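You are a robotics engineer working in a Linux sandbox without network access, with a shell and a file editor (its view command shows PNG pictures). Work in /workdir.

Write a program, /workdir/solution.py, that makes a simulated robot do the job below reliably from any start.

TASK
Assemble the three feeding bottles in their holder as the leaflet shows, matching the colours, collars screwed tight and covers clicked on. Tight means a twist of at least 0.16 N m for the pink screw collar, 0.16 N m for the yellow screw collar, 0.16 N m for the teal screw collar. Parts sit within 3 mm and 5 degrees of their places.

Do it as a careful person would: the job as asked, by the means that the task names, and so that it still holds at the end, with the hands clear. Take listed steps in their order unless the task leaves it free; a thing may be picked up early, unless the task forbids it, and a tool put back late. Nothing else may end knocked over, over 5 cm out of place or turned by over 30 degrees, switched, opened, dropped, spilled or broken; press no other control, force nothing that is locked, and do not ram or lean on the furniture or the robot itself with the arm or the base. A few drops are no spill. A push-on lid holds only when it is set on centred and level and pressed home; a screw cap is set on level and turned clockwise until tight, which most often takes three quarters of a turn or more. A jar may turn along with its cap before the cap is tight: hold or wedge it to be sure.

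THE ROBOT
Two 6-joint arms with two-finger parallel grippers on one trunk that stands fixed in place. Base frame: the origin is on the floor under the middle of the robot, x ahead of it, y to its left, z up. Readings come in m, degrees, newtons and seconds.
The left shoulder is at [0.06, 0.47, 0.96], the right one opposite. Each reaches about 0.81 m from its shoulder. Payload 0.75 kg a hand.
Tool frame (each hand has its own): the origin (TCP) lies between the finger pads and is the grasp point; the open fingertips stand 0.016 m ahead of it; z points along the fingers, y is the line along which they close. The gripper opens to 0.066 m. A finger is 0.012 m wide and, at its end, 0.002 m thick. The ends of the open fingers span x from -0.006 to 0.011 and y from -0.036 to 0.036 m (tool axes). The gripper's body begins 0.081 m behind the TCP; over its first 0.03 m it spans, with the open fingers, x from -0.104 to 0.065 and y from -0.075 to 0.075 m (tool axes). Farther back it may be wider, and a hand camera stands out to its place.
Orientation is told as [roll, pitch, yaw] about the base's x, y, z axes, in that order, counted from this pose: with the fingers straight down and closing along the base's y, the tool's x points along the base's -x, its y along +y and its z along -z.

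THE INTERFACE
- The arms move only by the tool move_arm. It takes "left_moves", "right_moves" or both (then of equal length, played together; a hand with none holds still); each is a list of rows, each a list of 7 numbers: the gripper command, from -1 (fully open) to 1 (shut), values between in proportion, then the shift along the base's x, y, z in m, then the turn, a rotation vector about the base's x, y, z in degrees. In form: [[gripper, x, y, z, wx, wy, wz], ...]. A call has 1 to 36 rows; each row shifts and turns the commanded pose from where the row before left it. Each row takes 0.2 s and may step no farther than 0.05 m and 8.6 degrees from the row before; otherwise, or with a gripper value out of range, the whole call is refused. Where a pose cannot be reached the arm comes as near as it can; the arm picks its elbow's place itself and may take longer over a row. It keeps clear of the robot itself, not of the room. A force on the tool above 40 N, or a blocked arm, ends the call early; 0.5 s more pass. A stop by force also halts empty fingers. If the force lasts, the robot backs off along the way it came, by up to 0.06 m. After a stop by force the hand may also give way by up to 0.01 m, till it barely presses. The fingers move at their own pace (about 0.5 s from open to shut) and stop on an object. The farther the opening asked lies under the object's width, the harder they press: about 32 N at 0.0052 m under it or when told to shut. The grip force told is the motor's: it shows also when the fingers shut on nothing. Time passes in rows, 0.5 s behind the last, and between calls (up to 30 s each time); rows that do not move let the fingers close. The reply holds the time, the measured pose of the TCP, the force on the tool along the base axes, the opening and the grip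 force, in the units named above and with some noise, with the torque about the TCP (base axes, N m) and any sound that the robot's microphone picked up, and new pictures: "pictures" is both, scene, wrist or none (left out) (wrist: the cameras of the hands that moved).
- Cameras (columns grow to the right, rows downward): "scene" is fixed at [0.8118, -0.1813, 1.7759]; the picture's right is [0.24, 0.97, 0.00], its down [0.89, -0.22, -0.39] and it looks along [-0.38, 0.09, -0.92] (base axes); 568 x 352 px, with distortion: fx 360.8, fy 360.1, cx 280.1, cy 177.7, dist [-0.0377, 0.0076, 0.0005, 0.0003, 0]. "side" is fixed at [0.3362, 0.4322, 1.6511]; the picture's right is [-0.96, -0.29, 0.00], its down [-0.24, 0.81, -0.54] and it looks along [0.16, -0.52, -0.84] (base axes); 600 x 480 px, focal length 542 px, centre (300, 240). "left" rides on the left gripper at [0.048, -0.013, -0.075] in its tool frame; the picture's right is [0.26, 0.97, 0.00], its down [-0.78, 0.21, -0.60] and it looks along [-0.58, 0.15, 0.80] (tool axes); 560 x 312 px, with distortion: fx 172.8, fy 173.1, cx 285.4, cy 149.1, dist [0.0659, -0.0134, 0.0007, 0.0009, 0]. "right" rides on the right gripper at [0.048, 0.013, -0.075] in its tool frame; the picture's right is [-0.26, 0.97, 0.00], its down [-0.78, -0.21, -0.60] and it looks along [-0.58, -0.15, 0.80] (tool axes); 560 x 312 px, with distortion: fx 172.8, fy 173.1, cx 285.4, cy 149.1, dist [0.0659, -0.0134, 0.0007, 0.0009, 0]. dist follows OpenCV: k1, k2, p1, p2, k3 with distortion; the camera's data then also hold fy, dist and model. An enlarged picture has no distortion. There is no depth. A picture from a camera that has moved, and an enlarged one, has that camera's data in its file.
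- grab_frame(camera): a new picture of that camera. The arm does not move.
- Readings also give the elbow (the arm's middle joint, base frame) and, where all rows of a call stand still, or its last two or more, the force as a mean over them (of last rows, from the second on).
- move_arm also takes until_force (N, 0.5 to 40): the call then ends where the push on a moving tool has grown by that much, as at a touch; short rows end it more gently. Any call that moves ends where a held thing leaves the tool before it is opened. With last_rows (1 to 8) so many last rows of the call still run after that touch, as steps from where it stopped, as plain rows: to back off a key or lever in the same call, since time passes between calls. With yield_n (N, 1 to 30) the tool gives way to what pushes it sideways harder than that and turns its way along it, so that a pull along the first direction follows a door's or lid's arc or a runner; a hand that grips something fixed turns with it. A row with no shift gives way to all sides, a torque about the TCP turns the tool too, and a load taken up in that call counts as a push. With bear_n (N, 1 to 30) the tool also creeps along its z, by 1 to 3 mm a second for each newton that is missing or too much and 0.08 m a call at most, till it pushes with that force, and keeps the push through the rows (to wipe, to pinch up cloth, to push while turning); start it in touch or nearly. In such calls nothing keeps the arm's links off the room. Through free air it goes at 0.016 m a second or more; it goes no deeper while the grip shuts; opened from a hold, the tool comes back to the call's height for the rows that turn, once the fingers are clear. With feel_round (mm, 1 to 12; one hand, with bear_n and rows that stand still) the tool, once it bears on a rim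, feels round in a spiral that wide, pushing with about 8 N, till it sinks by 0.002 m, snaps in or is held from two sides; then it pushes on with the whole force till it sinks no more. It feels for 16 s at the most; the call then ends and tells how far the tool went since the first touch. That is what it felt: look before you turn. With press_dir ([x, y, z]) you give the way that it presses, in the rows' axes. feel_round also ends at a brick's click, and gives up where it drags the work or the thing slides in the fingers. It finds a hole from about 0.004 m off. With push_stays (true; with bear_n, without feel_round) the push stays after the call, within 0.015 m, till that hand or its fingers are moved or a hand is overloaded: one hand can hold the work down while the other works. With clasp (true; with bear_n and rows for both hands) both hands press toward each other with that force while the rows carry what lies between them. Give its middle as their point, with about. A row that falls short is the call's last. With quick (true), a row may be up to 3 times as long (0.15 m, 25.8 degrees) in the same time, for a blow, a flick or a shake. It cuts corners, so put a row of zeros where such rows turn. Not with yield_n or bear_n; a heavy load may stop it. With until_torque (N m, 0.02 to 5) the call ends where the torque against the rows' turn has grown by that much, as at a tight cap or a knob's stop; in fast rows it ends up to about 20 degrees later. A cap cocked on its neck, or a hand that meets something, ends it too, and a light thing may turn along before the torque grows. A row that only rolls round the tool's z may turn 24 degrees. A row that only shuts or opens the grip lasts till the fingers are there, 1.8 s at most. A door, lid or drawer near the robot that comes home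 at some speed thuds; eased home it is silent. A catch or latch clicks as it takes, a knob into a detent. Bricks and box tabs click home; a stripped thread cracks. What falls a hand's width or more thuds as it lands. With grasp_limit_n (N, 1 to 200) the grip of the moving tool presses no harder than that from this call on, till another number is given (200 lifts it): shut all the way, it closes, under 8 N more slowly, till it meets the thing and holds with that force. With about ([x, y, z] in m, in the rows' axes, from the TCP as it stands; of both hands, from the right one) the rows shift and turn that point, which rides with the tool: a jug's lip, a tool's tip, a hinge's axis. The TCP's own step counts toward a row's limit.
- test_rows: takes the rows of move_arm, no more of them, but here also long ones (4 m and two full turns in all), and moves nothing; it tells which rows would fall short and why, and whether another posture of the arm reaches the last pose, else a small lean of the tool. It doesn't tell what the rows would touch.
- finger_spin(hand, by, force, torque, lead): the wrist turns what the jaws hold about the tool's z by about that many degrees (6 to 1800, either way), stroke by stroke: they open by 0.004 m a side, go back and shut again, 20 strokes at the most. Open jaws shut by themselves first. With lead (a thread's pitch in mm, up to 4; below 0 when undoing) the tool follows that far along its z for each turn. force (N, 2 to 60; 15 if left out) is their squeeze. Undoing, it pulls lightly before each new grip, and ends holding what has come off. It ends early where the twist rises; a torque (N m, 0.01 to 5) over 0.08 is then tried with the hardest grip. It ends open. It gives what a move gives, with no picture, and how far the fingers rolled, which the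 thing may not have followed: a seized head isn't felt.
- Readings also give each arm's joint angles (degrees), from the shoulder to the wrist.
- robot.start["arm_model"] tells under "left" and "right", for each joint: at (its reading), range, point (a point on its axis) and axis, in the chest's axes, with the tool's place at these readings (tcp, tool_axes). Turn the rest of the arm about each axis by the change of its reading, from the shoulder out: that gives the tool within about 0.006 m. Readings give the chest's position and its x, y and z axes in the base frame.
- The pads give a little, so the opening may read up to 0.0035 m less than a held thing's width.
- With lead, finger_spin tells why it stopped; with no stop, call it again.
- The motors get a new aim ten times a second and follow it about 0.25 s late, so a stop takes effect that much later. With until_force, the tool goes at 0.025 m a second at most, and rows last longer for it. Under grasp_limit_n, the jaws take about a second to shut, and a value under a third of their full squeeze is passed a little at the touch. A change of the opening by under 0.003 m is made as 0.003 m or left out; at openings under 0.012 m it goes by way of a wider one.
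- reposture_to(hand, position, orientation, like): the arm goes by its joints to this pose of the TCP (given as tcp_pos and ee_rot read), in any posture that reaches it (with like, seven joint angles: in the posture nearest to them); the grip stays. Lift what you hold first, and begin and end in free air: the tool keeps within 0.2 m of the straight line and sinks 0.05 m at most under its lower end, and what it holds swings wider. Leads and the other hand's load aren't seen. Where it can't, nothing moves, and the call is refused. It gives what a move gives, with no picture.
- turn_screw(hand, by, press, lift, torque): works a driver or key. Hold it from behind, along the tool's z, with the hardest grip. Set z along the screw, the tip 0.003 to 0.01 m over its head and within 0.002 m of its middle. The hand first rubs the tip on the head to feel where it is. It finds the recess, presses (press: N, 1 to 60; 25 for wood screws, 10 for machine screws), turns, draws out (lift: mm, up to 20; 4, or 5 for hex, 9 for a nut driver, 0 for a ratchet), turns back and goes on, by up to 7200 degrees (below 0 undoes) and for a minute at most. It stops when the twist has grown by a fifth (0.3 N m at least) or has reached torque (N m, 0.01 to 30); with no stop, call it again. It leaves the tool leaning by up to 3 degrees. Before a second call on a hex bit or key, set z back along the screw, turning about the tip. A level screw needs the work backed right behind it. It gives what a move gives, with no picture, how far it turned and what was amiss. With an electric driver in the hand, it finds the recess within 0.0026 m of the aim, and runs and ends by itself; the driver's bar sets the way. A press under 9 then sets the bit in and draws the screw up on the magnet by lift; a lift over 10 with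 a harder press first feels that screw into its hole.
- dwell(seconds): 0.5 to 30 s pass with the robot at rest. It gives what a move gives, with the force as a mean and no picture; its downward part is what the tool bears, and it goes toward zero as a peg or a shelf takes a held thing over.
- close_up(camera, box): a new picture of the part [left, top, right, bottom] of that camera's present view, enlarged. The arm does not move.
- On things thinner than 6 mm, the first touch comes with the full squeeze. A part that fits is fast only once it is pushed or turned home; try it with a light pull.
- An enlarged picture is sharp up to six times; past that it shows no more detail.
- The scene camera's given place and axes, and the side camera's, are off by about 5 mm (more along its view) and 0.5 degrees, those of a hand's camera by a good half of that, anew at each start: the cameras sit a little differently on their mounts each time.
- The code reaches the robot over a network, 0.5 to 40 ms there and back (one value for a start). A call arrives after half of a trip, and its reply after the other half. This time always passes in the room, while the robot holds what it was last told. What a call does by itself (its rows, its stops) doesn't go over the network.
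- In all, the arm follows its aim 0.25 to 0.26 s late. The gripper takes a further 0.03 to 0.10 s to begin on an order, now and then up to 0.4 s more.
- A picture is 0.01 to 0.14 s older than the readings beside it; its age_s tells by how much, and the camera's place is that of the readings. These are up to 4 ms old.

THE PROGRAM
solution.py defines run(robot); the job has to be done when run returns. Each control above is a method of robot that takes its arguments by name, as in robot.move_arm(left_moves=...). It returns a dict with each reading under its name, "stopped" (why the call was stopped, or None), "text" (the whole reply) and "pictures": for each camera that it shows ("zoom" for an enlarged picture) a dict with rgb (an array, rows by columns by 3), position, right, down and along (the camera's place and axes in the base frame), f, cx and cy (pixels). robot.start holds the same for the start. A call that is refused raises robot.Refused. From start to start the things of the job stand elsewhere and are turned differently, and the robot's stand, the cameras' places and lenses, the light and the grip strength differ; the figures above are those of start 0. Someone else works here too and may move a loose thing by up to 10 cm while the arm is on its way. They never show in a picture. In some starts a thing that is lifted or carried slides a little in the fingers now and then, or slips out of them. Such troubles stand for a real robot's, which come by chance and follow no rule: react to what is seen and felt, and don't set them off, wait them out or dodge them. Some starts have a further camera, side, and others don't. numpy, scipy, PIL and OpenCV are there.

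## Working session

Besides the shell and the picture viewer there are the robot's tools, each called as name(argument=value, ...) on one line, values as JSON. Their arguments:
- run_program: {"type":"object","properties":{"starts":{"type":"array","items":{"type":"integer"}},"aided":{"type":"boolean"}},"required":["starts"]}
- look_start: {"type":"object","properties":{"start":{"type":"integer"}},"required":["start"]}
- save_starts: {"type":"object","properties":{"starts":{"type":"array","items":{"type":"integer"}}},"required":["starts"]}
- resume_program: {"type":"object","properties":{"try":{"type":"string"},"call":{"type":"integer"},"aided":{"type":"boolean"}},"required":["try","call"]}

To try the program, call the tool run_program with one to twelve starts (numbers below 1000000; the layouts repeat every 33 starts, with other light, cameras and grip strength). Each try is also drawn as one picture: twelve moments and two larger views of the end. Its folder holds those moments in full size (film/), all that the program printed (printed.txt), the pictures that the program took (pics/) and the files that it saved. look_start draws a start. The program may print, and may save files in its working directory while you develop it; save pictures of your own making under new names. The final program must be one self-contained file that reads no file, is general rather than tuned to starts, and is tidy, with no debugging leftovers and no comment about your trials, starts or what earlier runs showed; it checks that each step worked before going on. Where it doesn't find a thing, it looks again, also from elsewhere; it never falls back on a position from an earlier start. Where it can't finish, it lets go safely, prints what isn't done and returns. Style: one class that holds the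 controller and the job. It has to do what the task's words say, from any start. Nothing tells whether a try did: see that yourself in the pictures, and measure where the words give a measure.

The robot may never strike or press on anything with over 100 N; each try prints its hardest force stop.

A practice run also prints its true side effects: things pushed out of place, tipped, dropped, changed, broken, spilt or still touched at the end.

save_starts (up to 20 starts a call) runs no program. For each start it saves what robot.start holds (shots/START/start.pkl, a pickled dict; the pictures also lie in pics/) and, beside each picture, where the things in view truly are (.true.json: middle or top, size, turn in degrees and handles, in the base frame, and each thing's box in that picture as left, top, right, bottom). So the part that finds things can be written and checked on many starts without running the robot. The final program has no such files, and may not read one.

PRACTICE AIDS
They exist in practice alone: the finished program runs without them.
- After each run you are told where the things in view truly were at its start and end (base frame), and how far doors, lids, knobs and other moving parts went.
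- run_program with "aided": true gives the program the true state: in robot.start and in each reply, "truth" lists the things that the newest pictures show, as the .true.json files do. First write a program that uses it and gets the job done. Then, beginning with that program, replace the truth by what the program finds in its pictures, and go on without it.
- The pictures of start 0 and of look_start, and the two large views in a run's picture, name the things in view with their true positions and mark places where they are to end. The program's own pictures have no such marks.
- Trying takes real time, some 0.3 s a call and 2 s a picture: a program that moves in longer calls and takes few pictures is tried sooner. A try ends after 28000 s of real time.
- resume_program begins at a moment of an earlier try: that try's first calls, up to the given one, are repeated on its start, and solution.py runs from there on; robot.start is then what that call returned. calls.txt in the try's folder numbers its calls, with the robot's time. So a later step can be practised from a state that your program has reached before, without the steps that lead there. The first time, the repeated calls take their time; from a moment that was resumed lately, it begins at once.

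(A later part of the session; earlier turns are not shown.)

```bash
cd /workdir/dev; cat src/10_geometry.py src/20_colours.py src/30_shapes.py
```

```text
from functools import cache
from types import SimpleNamespace as Record

import cv2
import numpy as np
from scipy.optimize import least_squares
from scipy.spatial.transform import Rotation

MM = 1e-3
DEG = np.pi / 180
UP = np.array([0.0, 0.0, 1.0])
HANDS = ("left", "right")
COLOURS = ("pink", "yellow", "teal")
STEPS = ("bottle", "tube", "teat", "collar", "cover")


# ---------------------------------------------------------------- geometry

def norm(v):
    return np.linalg.norm(v, axis=-1)


def unit(v):
    v = np.asarray(v, float)
    return v / np.maximum(norm(v), 1e-12)[..., None]


def frame(position=(0, 0, 0), rotation=np.eye(3)):
    """4 x 4 pose; both arguments may be stacks."""
    position = np.asarray(position, float)
    T = np.zeros(np.broadcast_shapes(position.shape[:-1], rotation.shape[:-2]) + (4, 4))
    T[..., :3, :3], T[..., :3, 3], T[..., 3, 3] = rotation, position, 1
    return T


def turn(axis, angle):
    """Pose turned about the x (0), y (1) or z (2) axis; the angle may be an array."""
    i, j = (axis + 1) % 3, (axis + 2) % 3
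    T = np.tile(np.eye(4), np.shape(angle) + (1, 1))
    T[..., i, i] = T[..., j, j] = np.cos(angle)
    T[..., j, i], T[..., i, j] = np.sin(angle), -np.sin(angle)
    return T


def inverse(T):
    R = np.swapaxes(T[..., :3, :3], -1, -2)
    return frame(-(R @ T[..., :3, 3:])[..., 0], R)


def apply(T, points):
    return points @ T[:3, :3].T + T[:3, 3]


def rotation(vector):
    return Rotation.from_rotvec(vector).as_matrix()


def difference(T, T0):
    """Shift and rotation vector, in world axes, that take T0 to T."""
    return np.r_[T[:3, 3] - T0[:3, 3], Rotation.from_matrix(T[:3, :3] @ T0[:3, :3].T).as_rotvec()]


def displaced(T, step):
    return frame(T[:3, 3] + step[:3], rotation(step[3:]) @ T[:3, :3])


def axis_frame(position, axis):
    """A pose whose z is the axis."""
    axis = unit(axis)
    x = unit(np.cross([0, 1, 0] if abs(axis[1]) < 0.9 else [1, 0, 0], axis))
    return frame(position, np.c_[x, np.cross(axis, x), axis])


def respun(T, like):
    """Pose T, turned about its own z to lie closest to another pose."""
    M = T[:3, :3].T @ like[:3, :3]
    return T @ turn(2, np.arctan2(M[1, 0] - M[0, 1], M[0, 0] + M[1, 1]))


def angle_between(a, b):
    return np.arccos(np.clip(unit(a) @ unit(b), -1, 1))


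# ---------------------------------------------------------------- the arm

UPPER_ARM, FOREARM, HAND_LENGTH = np.array([0.06, 0.0, 0.3]), 0.3, 0.2
JOINT_STIFFNESS = np.array([65, 400, 340, 16, 55, 16])


def forward(q):
    """Tool pose, seen from the shoulder, for joint angles q (..., 6)."""
    q = np.moveaxis(np.asarray(q), -1, 0)
    return (turn(2, q[0]) @ turn(1, q[1]) @ frame(UPPER_ARM) @ turn(1, q[2]) @ frame(UP * FOREARM)
            @ turn(2, q[3]) @ turn(1, q[4]) @ turn(2, q[5]) @ frame(UP * HAND_LENGTH))


def solve_joints(T):
    """Elbow-up joint angles for tool poses seen from the shoulder; NaN where out of reach."""
    wrist = T[..., :3, 3] - HAND_LENGTH * T[..., :3, 2]
    upper, crook = norm(UPPER_ARM), np.arctan2(UPPER_ARM[0], UPPER_ARM[2])
    cosine = (norm(wrist) ** 2 - upper ** 2 - FOREARM ** 2) / (2 * upper * FOREARM)
    bend = np.arccos(np.where(np.abs(cosine) < 1, cosine, np.nan))
    waist = np.arctan2(wrist[..., 1], wrist[..., 0])
    shoulder = (np.arctan2(norm(wrist[..., :2]), wrist[..., 2]) - crook
                - np.arctan2(FOREARM * np.sin(bend), upper + FOREARM * np.cos(bend)))
    M = turn(1, -shoulder - bend - crook) @ turn(2, -waist) @ T
    return np.stack([waist, shoulder, bend + crook, np.arctan2(M[..., 1, 2], M[..., 0, 2]),
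                     np.arccos(np.clip(M[..., 2, 2], -1, 1)), np.arctan2(M[..., 2, 1], -M[..., 2, 0])], -1)


def jacobian_of(q):
    return np.array([difference(T, forward(q)) for T in forward(q + np.eye(6) * 1e-5)]).T / 1e-5


def tool_pose(position, heading, tilt, roll=0.0):
    """Fingers down, then tilted toward the heading; at roll 0 the hand camera is underneath."""
    return frame(position) @ turn(2, heading) @ turn(1, np.pi - tilt) @ turn(2, roll)


def bend(q, force):
    """How far the soft joints must be commanded beyond posture q for the tool to exert a force."""
    return jacobian_of(q)[:3].T @ force / JOINT_STIFFNESS


def dead_band(q):
    """Half the play that friction leaves between each joint and its command."""
    return np.array([0.08, 0.58 + 1.02 * abs(np.sin(q[1] + 0.2)), 0.25, 0.12, 0.12, 0.08]) * DEG


# ---------------------------------------------------------------- colours

PAINTS = ("any", "other", "mat", "wood", "white", "dark", "glass", "cream", "blue",
          *COLOURS, *("pale " + colour for colour in COLOURS))
PAINT = {name: index for index, name in enumerate(PAINTS)}
MAT_RGB = np.array([95.0, 130.0, 160.0])
# Paint, weight, then mean, spread and correlations of its tint, in a picture balanced on the mat.
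TINTS = (
    ("mat", 4, (-0.294, 0.199, -0.02), (0.023, 0.021, 0.12), (-0.19, -0.11, -0.11)),
    ("wood", 4, (0.075, -0.173, 0.07), (0.025, 0.029, 0.15), (-0.44, -0.38, 0.26)),
    ("white", 1.5, (-0.084, 0.078, 0.36), (0.022, 0.022, 0.13), (-0.23, 0.10, -0.14)),
    ("dark", 4, (-0.062, 0.063, -1.31), (0.129, 0.110, 0.28), (-0.79, -0.23, 0.19)),
    ("glass", 1.5, (-0.212, 0.168, 0.02), (0.039, 0.026, 0.13), (-0.54, 0.07, -0.08)),
    ("glass", 0.6, (-0.054, 0.031, 0.06), (0.045, 0.058, 0.13), (-0.79, -0.19, 0.09)),
    ("cream", 1, (-0.036, -0.028, 0.21), (0.035, 0.035, 0.18), (-0.66, -0.08, 0.09)),
    ("cream", 0.3, (-0.004, -0.068, -0.05), (0.032, 0.038, 0.2), (-0.8, 0, 0)),
    ("blue", 1, (-0.383, 0.376, -0.05), (0.055, 0.048, 0.21), (-0.77, 0.21, -0.40)),
    ("pink", 1, (0.381, 0.282, -0.30), (0.096, 0.039, 0.20), (0.50, -0.33, -0.31)),
    ("pale pink", 1, (0.233, 0.214, -0.01), (0.047, 0.029, 0.24), (0.08, -0.17, -0.44)),
    ("pale pink", 0.3, (0.223, 0.223, 0.13), (0.080, 0.041, 0.12), (0.84, -0.37, -0.40)),
    ("yellow", 1, (0.059, -0.842, 0.03), (0.049, 0.330, 0.20), (-0.74, -0.09, -0.03)),
    ("pale yellow", 1, (0.020, -0.606, 0.23), (0.036, 0.094, 0.20), (-0.58, -0.18, -0.14)),
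    ("pale yellow", 0.3, (-0.001, -0.411, 0.38), (0.031, 0.192, 0.10), (-0.56, 0.09, -0.12)),
    ("teal", 1, (-0.911, 0.159, -0.15), (0.277, 0.036, 0.23), (-0.44, 0.17, -0.18)),
    ("pale teal", 1, (-0.675, 0.142, 0.08), (0.057, 0.023, 0.23), (-0.04, -0.30, -0.26)),
    ("pale teal", 0.3, (-0.588, 0.139, 0.17), (0.180, 0.023, 0.11), (-0.60, 0.17, -0.20)),
)
TINT_LOW, TINT_STEP, TINT_COUNT = np.float32([-1.5, -1.5, -2.0]), np.float32([0.0125, 0.0125, 0.14]), (176, 176, 21)


def tint_code(rgb):
    """Row of PAINT_ODDS for each colour: log red/green, log blue/green and log brightness, binned."""
    red, green, blue = np.moveaxis(np.log((rgb + 8) / 138), -1, 0)
    bins = ((np.stack([red - green, blue - green, green], -1) - TINT_LOW) / TINT_STEP + 0.5).astype(np.int32)
    return np.ravel_multi_index(tuple(np.moveaxis(bins, -1, 0)), TINT_COUNT, mode="clip").astype(np.int32)


def paint_odds():
    """For every tint, the chance that it belongs to each paint."""
    tints = np.indices(TINT_COUNT, np.float32).reshape(3, -1).T * TINT_STEP + TINT_LOW
    odds = np.zeros((len(PAINTS), len(tints)), np.float32)
    for paint, weight, mean, spread, (ab, ac, bc) in TINTS:
        lit = (weight, mean, np.outer(spread, spread) * [[1, ab, ac], [ab, 1, bc], [ac, bc, 1]])
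        shaded = (weight / 4, mean - 0.6 * UP, lit[2] * [[1.5, 1.5, 0], [1.5, 1.5, 0], [0, 0, 0]] + np.diag(0.08 * UP))
        for share, middle, covariance in (lit,) if paint in ("dark", "glass", "white") else (lit, shaded):
            root = np.linalg.cholesky(covariance)
            z = (tints - np.float32(middle)) @ np.float32(np.linalg.inv(root).T)
            odds[PAINT[paint]] += share / np.prod(np.diag(root)) * (1 + (z * z).sum(1) / 6) ** -4.5
    odds /= odds.sum(0) + 0.3
    for colour in COLOURS:
        strong, pale = odds[PAINT[colour]], odds[PAINT["pale " + colour]]
        strong[:], pale[:] = strong + 0.7 * pale, pale + 0.7 * strong
    odds[PAINT["glass"]] += odds[PAINT["white"]]
    odds[PAINT["any"]] = 1
    return odds.T.astype(np.float16)


PAINT_ODDS = paint_odds()


# ---------------------------------------------------------------- shapes

GRAIN = 0.25 * MM
GLASS_FLOOR = (24.5 * MM, 3 * MM)


def lathe(paint, profile, anchor=None):
    """A turned shape from its section: (radius, height[, paint from here on]) in mm, anticlockwise."""
    start = np.array([corner[:2] for corner in profile]) * MM
    end = np.roll(start, -1, 0)
    along = unit(end - start)
    radius, height = start.max(0)
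    section = np.zeros((int(height / GRAIN) + 4, int(radius / GRAIN) + 3), np.uint8)
    cv2.fillPoly(section, [np.int32((start / GRAIN + [0, 1]) * 16)], 1, shift=4)
    section[0] = 0
    envelope = np.maximum.accumulate(section[:, ::-1], 1)[:, ::-1]
    field = cv2.distanceTransform(1 - envelope, cv2.DIST_L2, 5) - cv2.distanceTransform(envelope, cv2.DIST_L2, 5)
    opaque = section.copy()
    if paint == "glass":
        band = next(index for index, corner in enumerate(profile) if len(corner) > 2)
        opaque[:] = 0
        opaque[int(start[band, 1] / GRAIN):int(end[band, 1] / GRAIN), -9:-2] = 1
    skin = [circle(*(a + (b - a) * share), int(1000 * max(a[0], b[0])) + 4)
            for a, b in zip(start, end) if b[1] > a[1]
            for share in np.linspace(0, 1, int(norm(b - a) / 0.008) + 2)]
    return Record(start=start, end=end, along=along, normal=np.c_[along[:, 1], -along[:, 0]],
                  paint=np.array([PAINT[corner[2] if len(corner) > 2 else paint] for corner in profile]),
                  main_paint=PAINT[paint], radius=radius, height=height, section=section, opaque=opaque,
                  field=field * GRAIN, middle=UP * height / 2, anchor=UP * (anchor * MM if anchor else height / 2),
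                  skin=np.unique(np.vstack(skin).round(5), axis=0), stencils={})


def circle(radius, height, count):
    angle = np.arange(count) * 2 * np.pi / count
    return np.c_[radius * np.cos(angle), radius * np.sin(angle), np.full(count, height)]


def section_cells(shape, points):
    row = np.clip(points[..., 2] / GRAIN + 1.5, 0, shape.section.shape[0] - 1).astype(int)
    column = np.minimum(np.hypot(points[..., 0], points[..., 1]) / GRAIN + 0.5, shape.section.shape[1] - 1)
    return row, column.astype(int)


def shape_distance(shape, points):
    """Distance of points (in the shape's frame) from its outside; negative within."""
    radial = np.maximum(np.hypot(points[..., 0], points[..., 1]) - shape.radius, 0)
    axial = np.maximum(np.abs(points[..., 2] - shape.height / 2) - shape.height / 2, 0)
    inner = shape.field[section_cells(shape, points)]
    return np.where(radial + axial > 0, np.hypot(radial + np.maximum(inner, 0), axial), inner)


def box_distance(points, middle, half):
    outside = np.abs(points - middle) - half
    return norm(np.maximum(outside, 0)) + np.minimum(outside.max(-1), 0)


def make_shape(kind, colour):
    if kind == "bottle":
        return lathe("glass", [(0, 0), (22.5, 0), (24.8, 2), (25, 70, colour), (25.1, 82), (23, 89), (18.7, 95),
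                               (18.7, 106), (15.6, 106), (15.6, 96), (0, 96)])
    if kind == "tube":
        return lathe("blue", [(0, 0), (2.8, 0), (3.9, 1.2), (3.9, 61), (15.2, 71.2), (15.2, 76.2), (18.1, 76.2),
                              (18.1, 78.8), (12.8, 78.8), (12.8, 87.2), (9.8, 87.2), (9.8, 76), (0, 66)], anchor=76)
    if kind == "teat":
        return lathe("cream", [(13.5, 0), (18.3, 0), (18.3, 2.5), (15.1, 2.5), (15.1, 11), (14, 17), (10.5, 23),
                               (6.5, 27.5), (5.2, 31), (5.9, 36), (5.2, 39.7), (3, 42.3), (0, 43), (0, 28),
                               (13.5, 14)], anchor=14)
    if kind == "collar":
        return lathe(colour, [(19.7, 0), (23.6, 0), (23.6, 17), (20, 17), (20, 23), (15.75, 23), (15.75, 16.7),
                              (19.7, 16.7)])
    if kind == "cover":
        return lathe("pale " + colour, [(20.5, 0), (23.1, 0), (22.5, 31), (20.6, 41), (15.9, 47), (0, 47), (0, 44),
                                        (20.5, 30)])
    return lathe("white", [(25.3, 0), (30.2, 0), (30.2, 14, colour), (30.7, 14, colour), (30.7, 23.3, colour),
                           (28, 23.3), (25.3, 20.5)])


SHAPES = {(kind, colour): make_shape(kind, colour) for kind in STEPS + ("ring",)
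          for colour in ((None,) if kind in ("tube", "teat") else COLOURS)}
# How each kind of part can rest: its usual tilt from upright, and the range on uneven ground (degrees).
# Tilts under 60 degrees need something to lean on.
RESTS = {"bottle": ((0, 0, 0), (90, 81, 99)),
         "tube": ((0, 0, 0), (79, 67, 91), (44, 36, 60), (180, 180, 180)),
         "teat": ((0, 0, 0), (25, 16, 31), (111, 99, 126)),
         "collar": ((0, 0, 0), (20, 14, 26), (90, 90, 90), (180, 180, 180)),
         "cover": ((0, 0, 0), (20, 14, 26), (91, 79, 103), (180, 180, 180))}

# The work board, from the middle of its mat: boxes as (middle, half size), and the holder's rings.
BOARD_THICKNESS = 0.012
TABLE = (np.array([0.14, 0, -0.012]), np.array([0.345, 0.605, 0]))
BOARD = (np.array([0, 0, -0.006]), np.array([0.16, 0.35, 0.006]))
HOLDER = (np.array([0.025, 0, 0.00375]), np.array([0.042, 0.122, 0.00375]))
JIG = (np.array([0.025, 0, 0.004]), np.array([0.054, 0.134, 0.004]))
RACK = (np.array([0.1, 0.22, 0.021]), np.array([0.016, 0.086, 0.021]))
RING_PLACES = {colour: frame([0.025, 0.08 * (1 - index), 0.009]) for index, colour in enumerate(COLOURS)}
LEAFLET_SIZE, LEAFLET_SLOPE = (0.3, 0.42), 61 * DEG


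def ground_height(points, supports):
    """Height of the table, or of the supports on it, under points given in the board's frame."""
    ground = np.full(points.shape[:-1], -BOARD_THICKNESS)
    for middle, half in supports:
        ground[(np.abs(points - middle) < half - 2 * MM)[..., :2].all(-1)] = middle[2] + half[2]
    return ground


def resting_pose(shape, anchor, heading, tilts, board, supports=None):
    """Of these tilts, the one at which the shape lies lowest over the anchor, on the supports or on level ground."""
    poses = frame(anchor) @ turn(2, heading) @ turn(1, np.asarray(tilts) * DEG) @ frame(-shape.anchor)
    local = inverse(board) @ poses
    points = shape.skin @ np.swapaxes(local[:, :3, :3], 1, 2) + local[:, None, :3, 3]
    if supports is None:
        ground = ground_height(apply(inverse(board), anchor), (BOARD, JIG))
    else:
        ground = ground_height(points, supports)
    poses[:, 2, 3] += (ground - points[..., 2]).max(1)
    return poses[np.argmin(poses[:, 2, 3] + poses[:, 2, 2] * 0.8 * shape.anchor[2])]
```

```bash
cd /workdir/dev; cat src/40_vision.py
```

```text
# ---------------------------------------------------------------- pictures

def picture_pose(picture):
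    left, _, right = np.linalg.svd(np.c_[picture["right"], picture["down"], picture["along"]])
    return frame(picture["position"], left @ right)


def lens_of(picture):
    return Record(f=np.array([picture["f"], picture.get("fy", picture["f"])]), dist=picture.get("dist"),
                  centre=np.array([picture["cx"], picture["cy"]]) - 0.5, size=np.array(picture["rgb"].shape[1::-1]))


def make_view(picture, gain, T):
    """A picture, colour balanced, with its lens and the camera's pose."""
    rgb = cv2.GaussianBlur(picture["rgb"].astype(np.float32), (0, 0), 0.7) * np.float32(gain)
    code = tint_code(rgb)
    seen = (1 - PAINT_ODDS[code, PAINT["dark"]]) * (picture["rgb"].max(-1) > 0)
    return Record(**vars(lens_of(picture)), T=T, rgb=rgb, code=code, seen=seen.astype(np.float32), doubt=0.0)


def stitch(pictures):
    """Enlarged pictures of one fixed camera joined into one; what none of them shows is black."""
    f = pictures[0]["f"]
    corners = np.array([(corner - [p["cx"], p["cy"]]) * f / p["f"]
                        for p in pictures for corner in (np.zeros(2), lens_of(p).size)])
    centre = -corners.min(0)
    width, height = np.ceil(np.ptp(corners, axis=0)).astype(int)
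    canvas = np.zeros((height, width, 3), np.uint8)
    for p in pictures:
        scale = f / p["f"]
        shift = centre - 0.5 - scale * lens_of(p).centre
        cv2.warpAffine(p["rgb"], np.c_[np.eye(2) * scale, shift], (width, height), canvas,
                       borderMode=cv2.BORDER_TRANSPARENT)
    return dict(pictures[0], rgb=canvas, cx=centre[0], cy=centre[1])


def depth(view, points):
    return (points - view.T[:3, 3]) @ view.T[:3, 2]


def project(view, points):
    local = (points - view.T[:3, 3]) @ view.T[:3, :3]
    xy = local[..., :2] / np.maximum(local[..., 2:], 1e-3)
    if view.dist is not None:
        k1, k2, p1, p2 = view.dist[:4]
        x, y = np.moveaxis(np.clip(xy, -2, 2), -1, 0)
        r2 = np.minimum(x * x + y * y, 4)
        xy = xy * (1 + r2 * (k1 + r2 * k2))[..., None] + np.stack(
            [2 * p1 * x * y + p2 * (r2 + 2 * x * x), p1 * (r2 + 2 * y * y) + 2 * p2 * x * y], -1)
    return xy * view.f + view.centre


def in_view(view, pixels, border=2):
    return ((pixels >= border) & (pixels < view.size - 1 - border)).all(-1)


def point_at_height(view, pixels, height):
    """Where the sight lines through pixels of an undistorted view come down to a height."""
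    rays = np.concatenate([(pixels - view.centre) / view.f, np.ones_like(pixels[..., :1])], -1) @ view.T[:3, :3].T
    return view.T[:3, 3] + rays * (height - view.T[2, 3]) / np.minimum(rays[..., 2:], -1e-3)


def sample(image, pixels):
    pixels = np.float32(np.clip(pixels, -1e4, 1e4))
    return cv2.remap(image, pixels[..., 0], pixels[..., 1], cv2.INTER_LINEAR, borderMode=cv2.BORDER_REPLICATE)


def paint_map(view, paint):
    return PAINT_ODDS[view.code, paint].astype(np.float32) * view.seen


def box_corners(middle, half):
    return middle + half * (np.indices((2, 2, 2)).reshape(3, -1).T * 2 - 1)


def hide(view, points, margin=2):
    """Mark what lies within the outline of the points as telling nothing."""
    if (depth(view, points) > 0.01).all():
        outline = cv2.convexHull(np.int32(np.clip(project(view, points), -1e4, 1e4)))
        cv2.fillConvexPoly(view.seen, outline, 0)
        cv2.polylines(view.seen, [outline], True, 0, 2 * margin)


# ---------------------------------------------------------------- fitting shapes to edges
# An edge table has a row for each point on an edge: place, tangent, way out, inner paint, outer paint.

def blocked(shape, section, points, eye):
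    """Whether that section of the shape hides each point from the eye, all in the shape's frame."""
    rays = unit(eye - points)
    nearest = ((shape.middle - points) * rays).sum(1)
    chord = shape.radius ** 2 + shape.height ** 2 / 4 - norm(points + rays * nearest[:, None] - shape.middle) ** 2
    half = np.sqrt(np.maximum(chord, 0))
    enter, leave = np.maximum(nearest - half, 0.5 * MM), np.minimum(nearest + half, norm(eye - points))
    result = leave > enter
    reach = enter[result, None] + (leave - enter)[result, None] * np.linspace(0, 1, 48) ** 1.3
    result[result] = section[section_cells(shape, points[result, None] + rays[result, None] * reach[..., None])].any(1)
    return result


def shape_edges(shape, eye, spacing):
    """Edge table of the outline, creases and colour borders that the eye sees of a turned shape."""
    rows = []
    distance, bearing = np.hypot(eye[0], eye[1]), np.arctan2(eye[1], eye[0])
    paints = np.where(shape.paint == PAINT["glass"], PAINT["any"], shape.paint)

    def add(radius, height, angle, tangent, out, inner, outer):
        cos, sin, one = np.cos(angle), np.sin(angle), np.ones_like(angle)
        way = [-sin, cos, 0 * one] if tangent is None else [tangent[0] * cos, tangent[0] * sin, tangent[1] * one]
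        rows.append(np.stack([radius * cos, radius * sin, height * one, *way, out[0] * cos, out[0] * sin,
                              out[1] * one, inner * one, outer * one], 1))

    for k, (corner, end, along, normal, paint) in enumerate(
            zip(shape.start, shape.end, shape.along, shape.normal, paints)):
        radius, height = corner
        if radius > 0:
            along0, normal0, paint0 = shape.along[k - 1], shape.normal[k - 1], paints[k - 1]
            angle = bearing + np.linspace(0, 2 * np.pi, int(2 * np.pi * radius / spacing) + 6, endpoint=False)
            sight = np.c_[distance * np.cos(angle - bearing) - radius, np.full(len(angle), eye[2] - height)]
            facing0, facing = (sight @ np.c_[normal0, normal] / np.hypot(distance, eye[2] - height)).T
            convex = along0 @ normal > 0
            rim, both = convex & (facing0 * facing < 0), (facing0 > 0.12) & (facing > 0.12)
            add(radius, height, angle[rim], None, unit(normal0 + normal),
                np.where(facing0[rim] > 0, paint0, paint), PAINT["other"])
            if paint0 != paint:
                add(radius, height, angle[both], None, unit(along0 + along) * (1 if paint0 > paint else -1),
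                    max(paint0, paint), PAINT["other"])
            elif convex and along0 @ along < 0.75:
                add(radius, height, angle[both], None, unit(normal0 + normal), paint, PAINT["any"])
        count = int(norm(end - corner) / spacing + 0.5)
        if normal[0] > 0.05 and count:
            cosine = (normal[0] * radius + normal[1] * (height - eye[2])) / (normal[0] * max(distance, 1e-6))
            if abs(cosine) < 1:
                place = corner + (end - corner) * np.tile((np.arange(count) + 0.5) / count, 2)[:, None]
                add(*place.T, bearing + np.repeat([1, -1], count) * np.arccos(cosine), along, normal, paint,
                    PAINT["other"])
    edges = np.vstack(rows)
    edges = edges[~blocked(shape, shape.section, edges[:, :3] + edges[:, 6:9] * 0.5 * MM, eye)]
    if shape.main_paint == PAINT["glass"] and eye[2] > 0.3 * distance:
        add(*GLASS_FLOOR, bearing + np.arange(2, 2 * np.pi - 2, spacing / GLASS_FLOOR[0]), None, (1, 0), PAINT["any"],
            PAINT["other"])
        edges = np.vstack([edges, rows[-1][~blocked(shape, shape.opaque, rows[-1][:, :3], eye)]])
    return edges


def unblocked(edges, T, eye, others):
    """The rows of an edge table (frame T) that no other body, given as (shape, pose), hides."""
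    for shape, pose in others:
        to_shape = inverse(pose) @ T
        points = apply(to_shape, edges[:, :3] + edges[:, 6:9] * 0.5 * MM)
        edges = edges[~blocked(shape, shape.opaque, points, apply(to_shape, eye))]
    return edges


def stack_edges(members, others=(), spacing=2 * MM):
    """Edge model of shapes on one axis, given as (shape, height), that other bodies may hide."""
    def edges(T, eye):
        tables = []
        for shape, height in members:
            table = shape_edges(shape, eye - UP * height, spacing)
            table[:, 2] += height
            mates = [(mate, T @ frame(UP * level)) for mate, level in members if mate is not shape]
            tables.append(unblocked(table, T, eye, mates))
        return unblocked(np.vstack(tables), T, eye, others)
    return edges


def squeezed(model, direction, share):
    """An edge model pressed to a share of its width along a direction."""
    def edges(T, eye):
        local = direction @ T[:3, :3]
        scale = np.eye(3) + (share - 1) * np.outer(local, local)
        table = model(T, np.linalg.solve(scale, eye))
        return np.c_[table[:, :3] @ scale, table[:, 3:6] @ scale, table[:, 6:]]
    return edges


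def rectangle_edges(middle, half, inner, outer):
    tables = []
    for axis, sign in ((0, 1), (0, -1), (1, 1), (1, -1)):
        out, tangent = sign * np.eye(3)[axis], np.eye(3)[1 - axis]
        places = middle + out * half[axis] + tangent * np.arange(0.003 - half[1 - axis], half[1 - axis], 0.006)[:, None]
        tables.append(np.c_[places, np.tile(np.r_[tangent, out, PAINT[inner], PAINT[outer]], (len(places), 1))])
    return np.vstack(tables)


def board_edges(T, eye):
    """Edge model of the mat, the holder's plate and its coloured rings."""
    tables = [rectangle_edges(-0.8 * MM * UP, (0.1568, 0.347), "mat", "wood"),
              rectangle_edges(HOLDER[0] + UP * HOLDER[1], HOLDER[1], "white", "mat")]
    for colour, place in RING_PLACES.items():
        ring = shape_edges(SHAPES["ring", colour], eye - place[:3, 3], 4 * MM)
        ring[:, :3] += place[:3, 3]
        tables.append(ring[ring[:, 9] == PAINT[colour]])
    return np.vstack(tables)


def match_edges(view, edges, T, reach):
    """Search across each model edge, up to reach pixels, for the picture's edge.

    Returns the points, their pixel shifts per metre, the offsets found, their weights, and which are in sight.
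    """
    points = apply(T, edges[:, :3])
    pixels = project(view, points)
    keep = in_view(view, pixels) & (depth(view, points) > 0.01)
    edges, points, pixels = edges[keep], points[keep], pixels[keep]
    if not len(edges):
        return None
    slope = np.stack([project(view, points + step) - pixels for step in np.eye(3) * 1e-4], -1) / 1e-4
    tangent = unit(np.einsum("nij,nj->ni", slope, edges[:, 3:6] @ T[:3, :3].T))
    across = np.c_[tangent[:, 1], -tangent[:, 0]]
    outward = np.einsum("ni,nij,nj->n", across, slope, edges[:, 6:9] @ T[:3, :3].T)
    across[outward < 0] *= -1
    step = max(0.7, reach / 14)
    offsets = np.arange(-int(reach / step) - 5, int(reach / step) + 6) * step
    line = pixels[:, None] + across[:, None] * offsets[:, None]
    colours = (sample(view.rgb, line + tangent[:, None]) + sample(view.rgb, line - tangent[:, None])) / 2
    seen, code, offsets = sample(view.seen, line), tint_code(colours), offsets[4:-4]
    inner, outer = edges[:, 9:10].astype(int), edges[:, 10:11].astype(int)
    inside = PAINT_ODDS[code, inner].astype(np.float32)
    outside = np.where(outer == PAINT["other"], 1 - 0.6 * inside * (inner > 0), 0.3 + 0.7 * PAINT_ODDS[code, outer])
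    fits = np.maximum(inside[:, :-8], inside[:, 2:-6]) * np.maximum(outside[:, 8:], outside[:, 6:-2])
    fits += view.doubt * (1 - fits)
    clear = np.minimum(seen[:, :-8], np.where(outer == PAINT["any"], 1, seen[:, 8:]))
    contrast = norm(colours[:, 2:] - colours[:, :-2])
    before, here, after = contrast[:, 2:-4], contrast[:, 3:-3], contrast[:, 4:-2]
    score = here / (here + 14) * fits * clear * ((here >= before) & (here > after) & (here > 2.5))
    best = np.arange(len(edges)), np.argmax(score * np.exp(-0.7 * (offsets / reach) ** 2), 1)
    bend = np.minimum(before[best] - 2 * here[best] + after[best], -1e-6)
    found = offsets[best[1]] + step * np.clip(0.5 * (before[best] - after[best]) / bend, -0.5, 0.5)
    return (points, np.einsum("ni,nij->nj", across, slope), found, np.where(score[best] > 0.08, score[best], 0),
            clear[:, len(offsets) // 2] > 0.5)


def align(views, model, T, pivot, spread, reaches, grain=0.0):
    """Move a model from pose T until its edges fit the views.

    spread: how far T may be off (3 shifts of the pivot, 3 turns); reaches: the search widths in pixels;
    grain: the size, in metres, of the errors that the model itself has.
    """
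    start, prior = T @ frame(pivot), np.diag(np.asarray(spread, float) ** -2)
    fit = Record(T=T, support=0.0, count=0, information=prior)
    for reach in reaches:
        matches = [match_edges(view, model(fit.T, apply(inverse(fit.T), view.T[:3, 3])), fit.T, reach)
                   for view in views]
        if not any(matches):
            break
        points, slope, offset, weight, clear = map(np.concatenate, zip(*filter(None, matches)))
        pose = fit.T @ frame(pivot)
        jacobian, moved, step = np.c_[slope, np.cross(points - pose[:3, 3], slope)], difference(pose, start), np.zeros(6)
        sharp = np.maximum(0.6, grain * norm(slope))
        for share in (0.6, 0.35, 0.2, 0.15):
            scale = np.maximum(share * reach, sharp)
            trust = weight / (1 + ((offset - jacobian @ step) / scale) ** 2) ** 2 / (8 * scale ** 2)
            information = jacobian.T @ (jacobian * trust[:, None]) + prior
            step = np.linalg.solve(information, jacobian.T @ (trust * offset) - prior @ moved)
        good = (weight > 0) & clear & (np.abs(offset - jacobian @ step) < 2 * sharp)
        fit = Record(T=displaced(pose, step) @ frame(-pivot), support=good.sum() / max(clear.sum(), 20),
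                     count=int(good.sum()), information=information)
    return fit


# ---------------------------------------------------------------- finding shapes by their colours

def stencil(shape, elevation):
    """How a shape looks from that many degrees above its equator: flat points, their paints and weights.

    Points with negative weights form a halo round it, where its paint should not be.
    """
    if elevation not in shape.stencils:
        sight = np.array([np.cos(elevation * DEG), 0, np.sin(elevation * DEG)])
        axes = np.array([[0, 1, 0], [-sight[2], 0, sight[0]]])
        facets = []
        for start, end, normal, paint in zip(shape.start, shape.end, shape.normal, shape.paint):
            lower, upper, normals = (circle(*ring, 24) for ring in (start, end, normal))
            for k in np.flatnonzero((normals + np.roll(normals, 1, 0)) @ sight > 0):
                facet = np.array([lower[k - 1], lower[k], upper[k], upper[k - 1]]) - shape.middle
                facets.append(((paint != shape.main_paint, facet.mean(0) @ sight), facet @ axes.T, paint))
        image = np.zeros((141, 141), np.uint8)
        for _, facet, paint in sorted(facets, key=lambda entry: entry[0]):
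            cv2.fillConvexPoly(image, np.int32((facet / MM + 70) * 16), int(paint), shift=4)
        gap = cv2.distanceTransform(np.uint8(image == 0), cv2.DIST_L2, 3)
        pitch = 4 if shape.main_paint == PAINT["glass"] else 3
        rows, columns = np.nonzero(((gap == 0) | ((gap > 2) & (gap < 7)))[1::pitch, 1::pitch])
        rows, columns = rows * pitch + 1, columns * pitch + 1
        paints = image[rows, columns]
        weights = np.where(paints == 0, -0.6, np.where(paints == shape.main_paint, 1, 2.5)) * pitch ** 2
        shape.stencils[elevation] = (np.c_[columns - 70, rows - 70] * MM, np.where(paints, paints, shape.main_paint),
                                     weights)
    return shape.stencils[elevation]


def likeness(views, shape, T, shifts=np.zeros((1, 3))):
    """For each shift of pose T: the area (mm^2) of colour that the shape explains, and that as a share."""
    middle, axis = apply(T, shape.middle), T[:3, 2]
    total, sight_share, area = 0, 0, 0
    for view in views:
        sight = unit(view.T[:3, 3] - middle)
        flat, paints, weights = stencil(shape, 6 * int(round(np.arcsin(np.clip(sight @ axis, -1, 1)) / (6 * DEG))))
        sideways = unit(np.cross(axis, sight) + 1e-9)
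        pixels = project(view, middle + flat @ np.array([sideways, np.cross(sight, sideways)]) + shifts[:, None])
        columns, rows = np.moveaxis(np.clip(pixels + 0.5, 0, view.size - 1).astype(int), -1, 0)
        seen, body = view.seen[rows, columns] * in_view(view, pixels, 0), np.maximum(weights, 0)
        total = total + (seen * (PAINT_ODDS[view.code[rows, columns], paints] - 0.3 * (weights > 0))) @ weights
        sight_share, area = sight_share + seen @ body / body.sum(), area + seen @ body
    return total / np.maximum(sight_share, 1), total / (0.7 * np.maximum(area, 300)) * np.minimum(2 * sight_share, 1)


def grid_shifts(radius, pitch):
    line = np.arange(-round(radius / pitch), round(radius / pitch) + 1) * pitch
    shifts = np.stack(np.meshgrid(line, line, [0.0]), -1).reshape(-1, 3)
    return shifts[norm(shifts) < radius + pitch / 2]


def search(views, kind, shape, place, radius, board):
    """For each way that the part can rest, its best pose near a place, as (area explained, pose), best first."""
    def best(anchor, headings, tilts, supports, shifts):
        options = []
        for heading in headings if tilts[0] % 180 else [0]:
            T = resting_pose(shape, anchor, heading, tilts, board, supports)
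            scores = likeness(views, shape, T, shifts)[0]
            options.append((scores.max(), heading, frame(shifts[scores.argmax()]) @ T))
        return max(options, key=lambda option: option[0])

    def uneven(anchor, supports, span):
        return np.ptp(ground_height(apply(inverse(board), anchor + grid_shifts(span, span / 3)), supports)) > 0

    results = []
    for tilt, low, high in RESTS[kind]:
        leaning = 0 < tilt < 60
        supports = (BOARD, JIG, RACK) if leaning and kind == "tube" else (BOARD, JIG)
        props = supports[1:] if kind == "tube" else supports
        if leaning and not uneven(place, props, radius + 0.025):
            continue
        count = 24 if shape.height > 0.06 else 8 if leaning else 12
        pitch = 2 * np.pi / count
        _, heading, T = best(place, np.arange(count) * pitch, [tilt], None, grid_shifts(radius, max(radius / 4, 5 * MM)))
        anchor = apply(T, shape.anchor)
        if leaning and not uneven(anchor, props, 0.025):
            continue
        score, _, T = best(anchor, heading + np.arange(-2, 3) * pitch / 3, np.arange(low, high + 1, 3),
                           supports if tilt % 180 else None, grid_shifts(8 * MM, 2 * MM))
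        results.append((score, T))
    return sorted(results, key=lambda result: -result[0])


def blobs(view, paint, height, count):
    """Places at that height where a paint gathers, strongest first."""
    per_metre = view.f[0] / abs(view.T[2, 3] - height)
    size = int(per_metre * (0.04 if paint == PAINT["glass"] else 0.024)) | 1
    density = cv2.blur(paint_map(view, paint), (size, size))
    places = []
    for _ in range(count):
        _, peak, _, pixel = cv2.minMaxLoc(density)
        if peak < 0.15:
            break
        places.append(point_at_height(view, np.array(pixel, float), height))
        cv2.circle(density, pixel, int(1.2 * size), 0, -1)
    return places


def overlap(a, b):
    """Whether two parts would take up the same room."""
    points = apply(inverse(b.T) @ a.T, np.vstack([a.shape.skin, a.shape.anchor]))
    return norm(a.T[:3, 3] - b.T[:3, 3]) < 0.2 and shape_distance(b.shape, points).min() < -7 * MM


def search_widths(views, place, widest):
    """Narrowing search widths in pixels, from so many mm down, for something at a place."""
    per_metre = max(view.f[0] / norm(view.T[:3, 3] - place) for view in views)
    return np.maximum(per_metre * MM * np.array([w for w in (9, 6, 4, 2.5, 1.5, 1) if w <= widest]), 2)


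def sharpen(views, shape, T, spread, others=(), widest=6, squeeze=(UP, 1)):
    """A part's pose fitted to its edges, with measures of how well edges and colours agree."""
    fit = align(views, squeezed(stack_edges([(shape, 0)], others), *squeeze), T, shape.anchor, spread,
                search_widths(views, T[:3, 3], widest), 0.25 * MM)
    (area,), (share,) = likeness(views, shape, fit.T)
    return Record(shape=shape, T=fit.T, support=fit.support, share=share, score=area * fit.support,
                  quality=share * fit.support)


def rest_spread(T):
    return [0.006, 0.006, 0.004] + [0.06 if abs(T[2, 2]) > 0.999 else 0.2] * 3


def fit_part(views, kind, shape, place, radius, board, others=(), tries=2):
    """The part's best fitting poses near a place, found by colour and sharpened on its edges, best first."""
    options = search(views, kind, shape, place, radius, board)
    finds = [sharpen(views, shape, T, rest_spread(T), others) for score, T in options[:tries]
             if score > max(0.6 * options[0][0], 0) and likeness(views, shape, T)[1][0] > 0.15]
    return sorted(finds, key=lambda find: -find.score)


def find_parts(views, wanted, board):
    """Finds for the wanted (kind, colour) pairs, as far as the views show them."""
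    finds = []
    for kind, colour in sorted(set(wanted), key=str):
        shape, places = SHAPES[kind, colour], []
        for view in views:
            height = board[2, 3] + (0.035 if kind == "bottle" else 0.018)
            for place in blobs(view, shape.main_paint, height, 3 if kind in ("collar", "cover") else 7):
                if all(norm(place - other) > 0.015 for other in places):
                    places.append(place)
        for place in places:
            for find in fit_part(views, kind, shape, place, 0.03 if kind == "bottle" else 0.018, board)[:1]:
                find.kind, find.colour = kind, colour
                finds.append(find)
    chosen, wanted = [], list(wanted)
    for find in sorted(finds, key=lambda find: -find.quality * find.score ** 0.5 if find.score > 0 else 0):
        if find.quality > 0.1 and (find.kind, find.colour) in wanted and not any(overlap(find, c) for c in chosen):
            wanted.remove((find.kind, find.colour))
            chosen.append(find)
    return chosen


# ---------------------------------------------------------------- the board and the leaflet

def rough_board(view, height):
    """Pose of the blue mat in a view that need not be colour balanced."""
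    pitch = 0.005
    ground = np.stack(np.meshgrid(np.arange(0.1, 0.95, pitch), np.arange(-0.7, 0.7, pitch), [height], indexing="ij"),
                      -1)[:, :, 0]
    pixels = project(view, ground)
    blue = np.float32(np.clip(10 * blueness(sample(view.rgb, pixels)), -1, 1) * in_view(view, pixels))
    cells = np.moveaxis(np.mgrid[-50:51, -80:81], 0, -1) * pitch
    options = []
    for yaw in np.arange(-15, 16, 2.5) * DEG:
        outside = (np.abs(cells @ turn(2, yaw)[:2, :2]) - BOARD[1][:2]).max(-1)
        kernel = np.select([outside < -0.03, outside < 0, outside < 0.025], [0.2, 1, -1]).astype(np.float32)
        _, score, _, (column, row) = cv2.minMaxLoc(cv2.filter2D(blue, -1, kernel, borderType=cv2.BORDER_CONSTANT))
        options.append((score, frame(ground[row, column]) @ turn(2, yaw)))
    return max(options, key=lambda option: option[0])[1]


def blueness(rgb):
    return (rgb[..., 2] - rgb[..., 0]) / (rgb.sum(-1) + 90)


def mat_colour(view, board):
    """The colour that the mat has in a view, or None if too little of it shows."""
    points = apply(board, np.moveaxis(np.mgrid[-0.14:0.14:0.01, -0.33:0.33:0.01, 0:1], 0, -1)[:, :, 0])
    pixels = project(view, points)
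    colours = sample(view.rgb, pixels)[in_view(view, pixels) & (depth(view, points) > 0) & (sample(view.seen, pixels) > 0.5)]
    if len(colours) < 100:
        return None
    return np.median(colours[blueness(colours) >= 0.5 * np.percentile(blueness(colours), 90)], 0)


def leaflet_points(rise, side):
    """Points on the sheet, from the middle of its lower edge."""
    rise, side = np.broadcast_arrays(rise, side)
    return np.stack([rise * np.cos(LEAFLET_SLOPE), side, rise * np.sin(LEAFLET_SLOPE)], -1).reshape(-1, 3)


def find_leaflet(views, board):
    """Pose of the lower edge of the leaflet that stands behind the board, or None."""
    height, half = LEAFLET_SIZE[0], LEAFLET_SIZE[1] / 2
    rise, side = np.linspace(0.008, 0.7 * height, 12)[:, None], np.linspace(0.008 - half, half - 0.008, 24)
    rim = np.vstack([leaflet_points(0.008, side), leaflet_points(rise, side[[0, -1]])])
    beside = np.vstack([leaflet_points(0, side) - [0.012, 0, 0], leaflet_points(rise, side[[0, -1]] * 1.1)])
    shifts = np.moveaxis(np.mgrid[0.16:0.34:0.005, -0.4:0.4:0.008, 0:1], 0, -1).reshape(-1, 3) - UP * BOARD_THICKNESS
    maps = [paint_map(view, PAINT["glass"]) + paint_map(view, PAINT["cream"]) / 2 - paint_map(view, PAINT["wood"])
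            for view in views]
    options = []
    for yaw in np.arange(-24, 25, 2) * DEG:
        scores = 0
        for view, whiteness in zip(views, maps):
            for points, sign in ((rim, 1), (beside, -1)):
                pixels = project(view, apply(board, apply(turn(2, yaw), points) + shifts[:, None]))
                scores = scores + sign * (sample(whiteness, pixels) * in_view(view, pixels)).mean(1)
        options.append((scores.max(), board @ frame(shifts[scores.argmax()]) @ turn(2, yaw)))
    score, pose = max(options, key=lambda option: option[0])
    return pose if score > 0.5 else None


def hide_surroundings(view, board, leaflet):
    """Leave out the holder, the leaflet and, beyond the table, all that has no strong colour."""
    pixels = np.moveaxis(np.mgrid[:view.size[0]:4.0, :view.size[1]:4.0], 0, -1).swapaxes(0, 1)
    ground = apply(inverse(board), point_at_height(view, pixels, board[2, 3] - BOARD_THICKNESS))
    table = cv2.resize(np.uint8((np.abs(ground - TABLE[0]) < TABLE[1])[..., :2].all(-1)), tuple(view.size.tolist()))
    view.seen *= np.maximum(table, sum(paint_map(view, PAINT[paint]) for paint in COLOURS + ("blue",)).clip(0, 1))
    hide(view, apply(board, box_corners(*HOLDER)))
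    for colour, place in RING_PLACES.items():
        hide(view, apply(board @ place, SHAPES["ring", colour].skin))
    if leaflet is not None:
        sheet = leaflet_points(np.array([[0], [LEAFLET_SIZE[0] + 0.02]]), np.array([-0.5, 0.5]) * LEAFLET_SIZE[1])
        hide(view, apply(leaflet, np.vstack([sheet, sheet * [1.7, 1, 0]])), 4)
```

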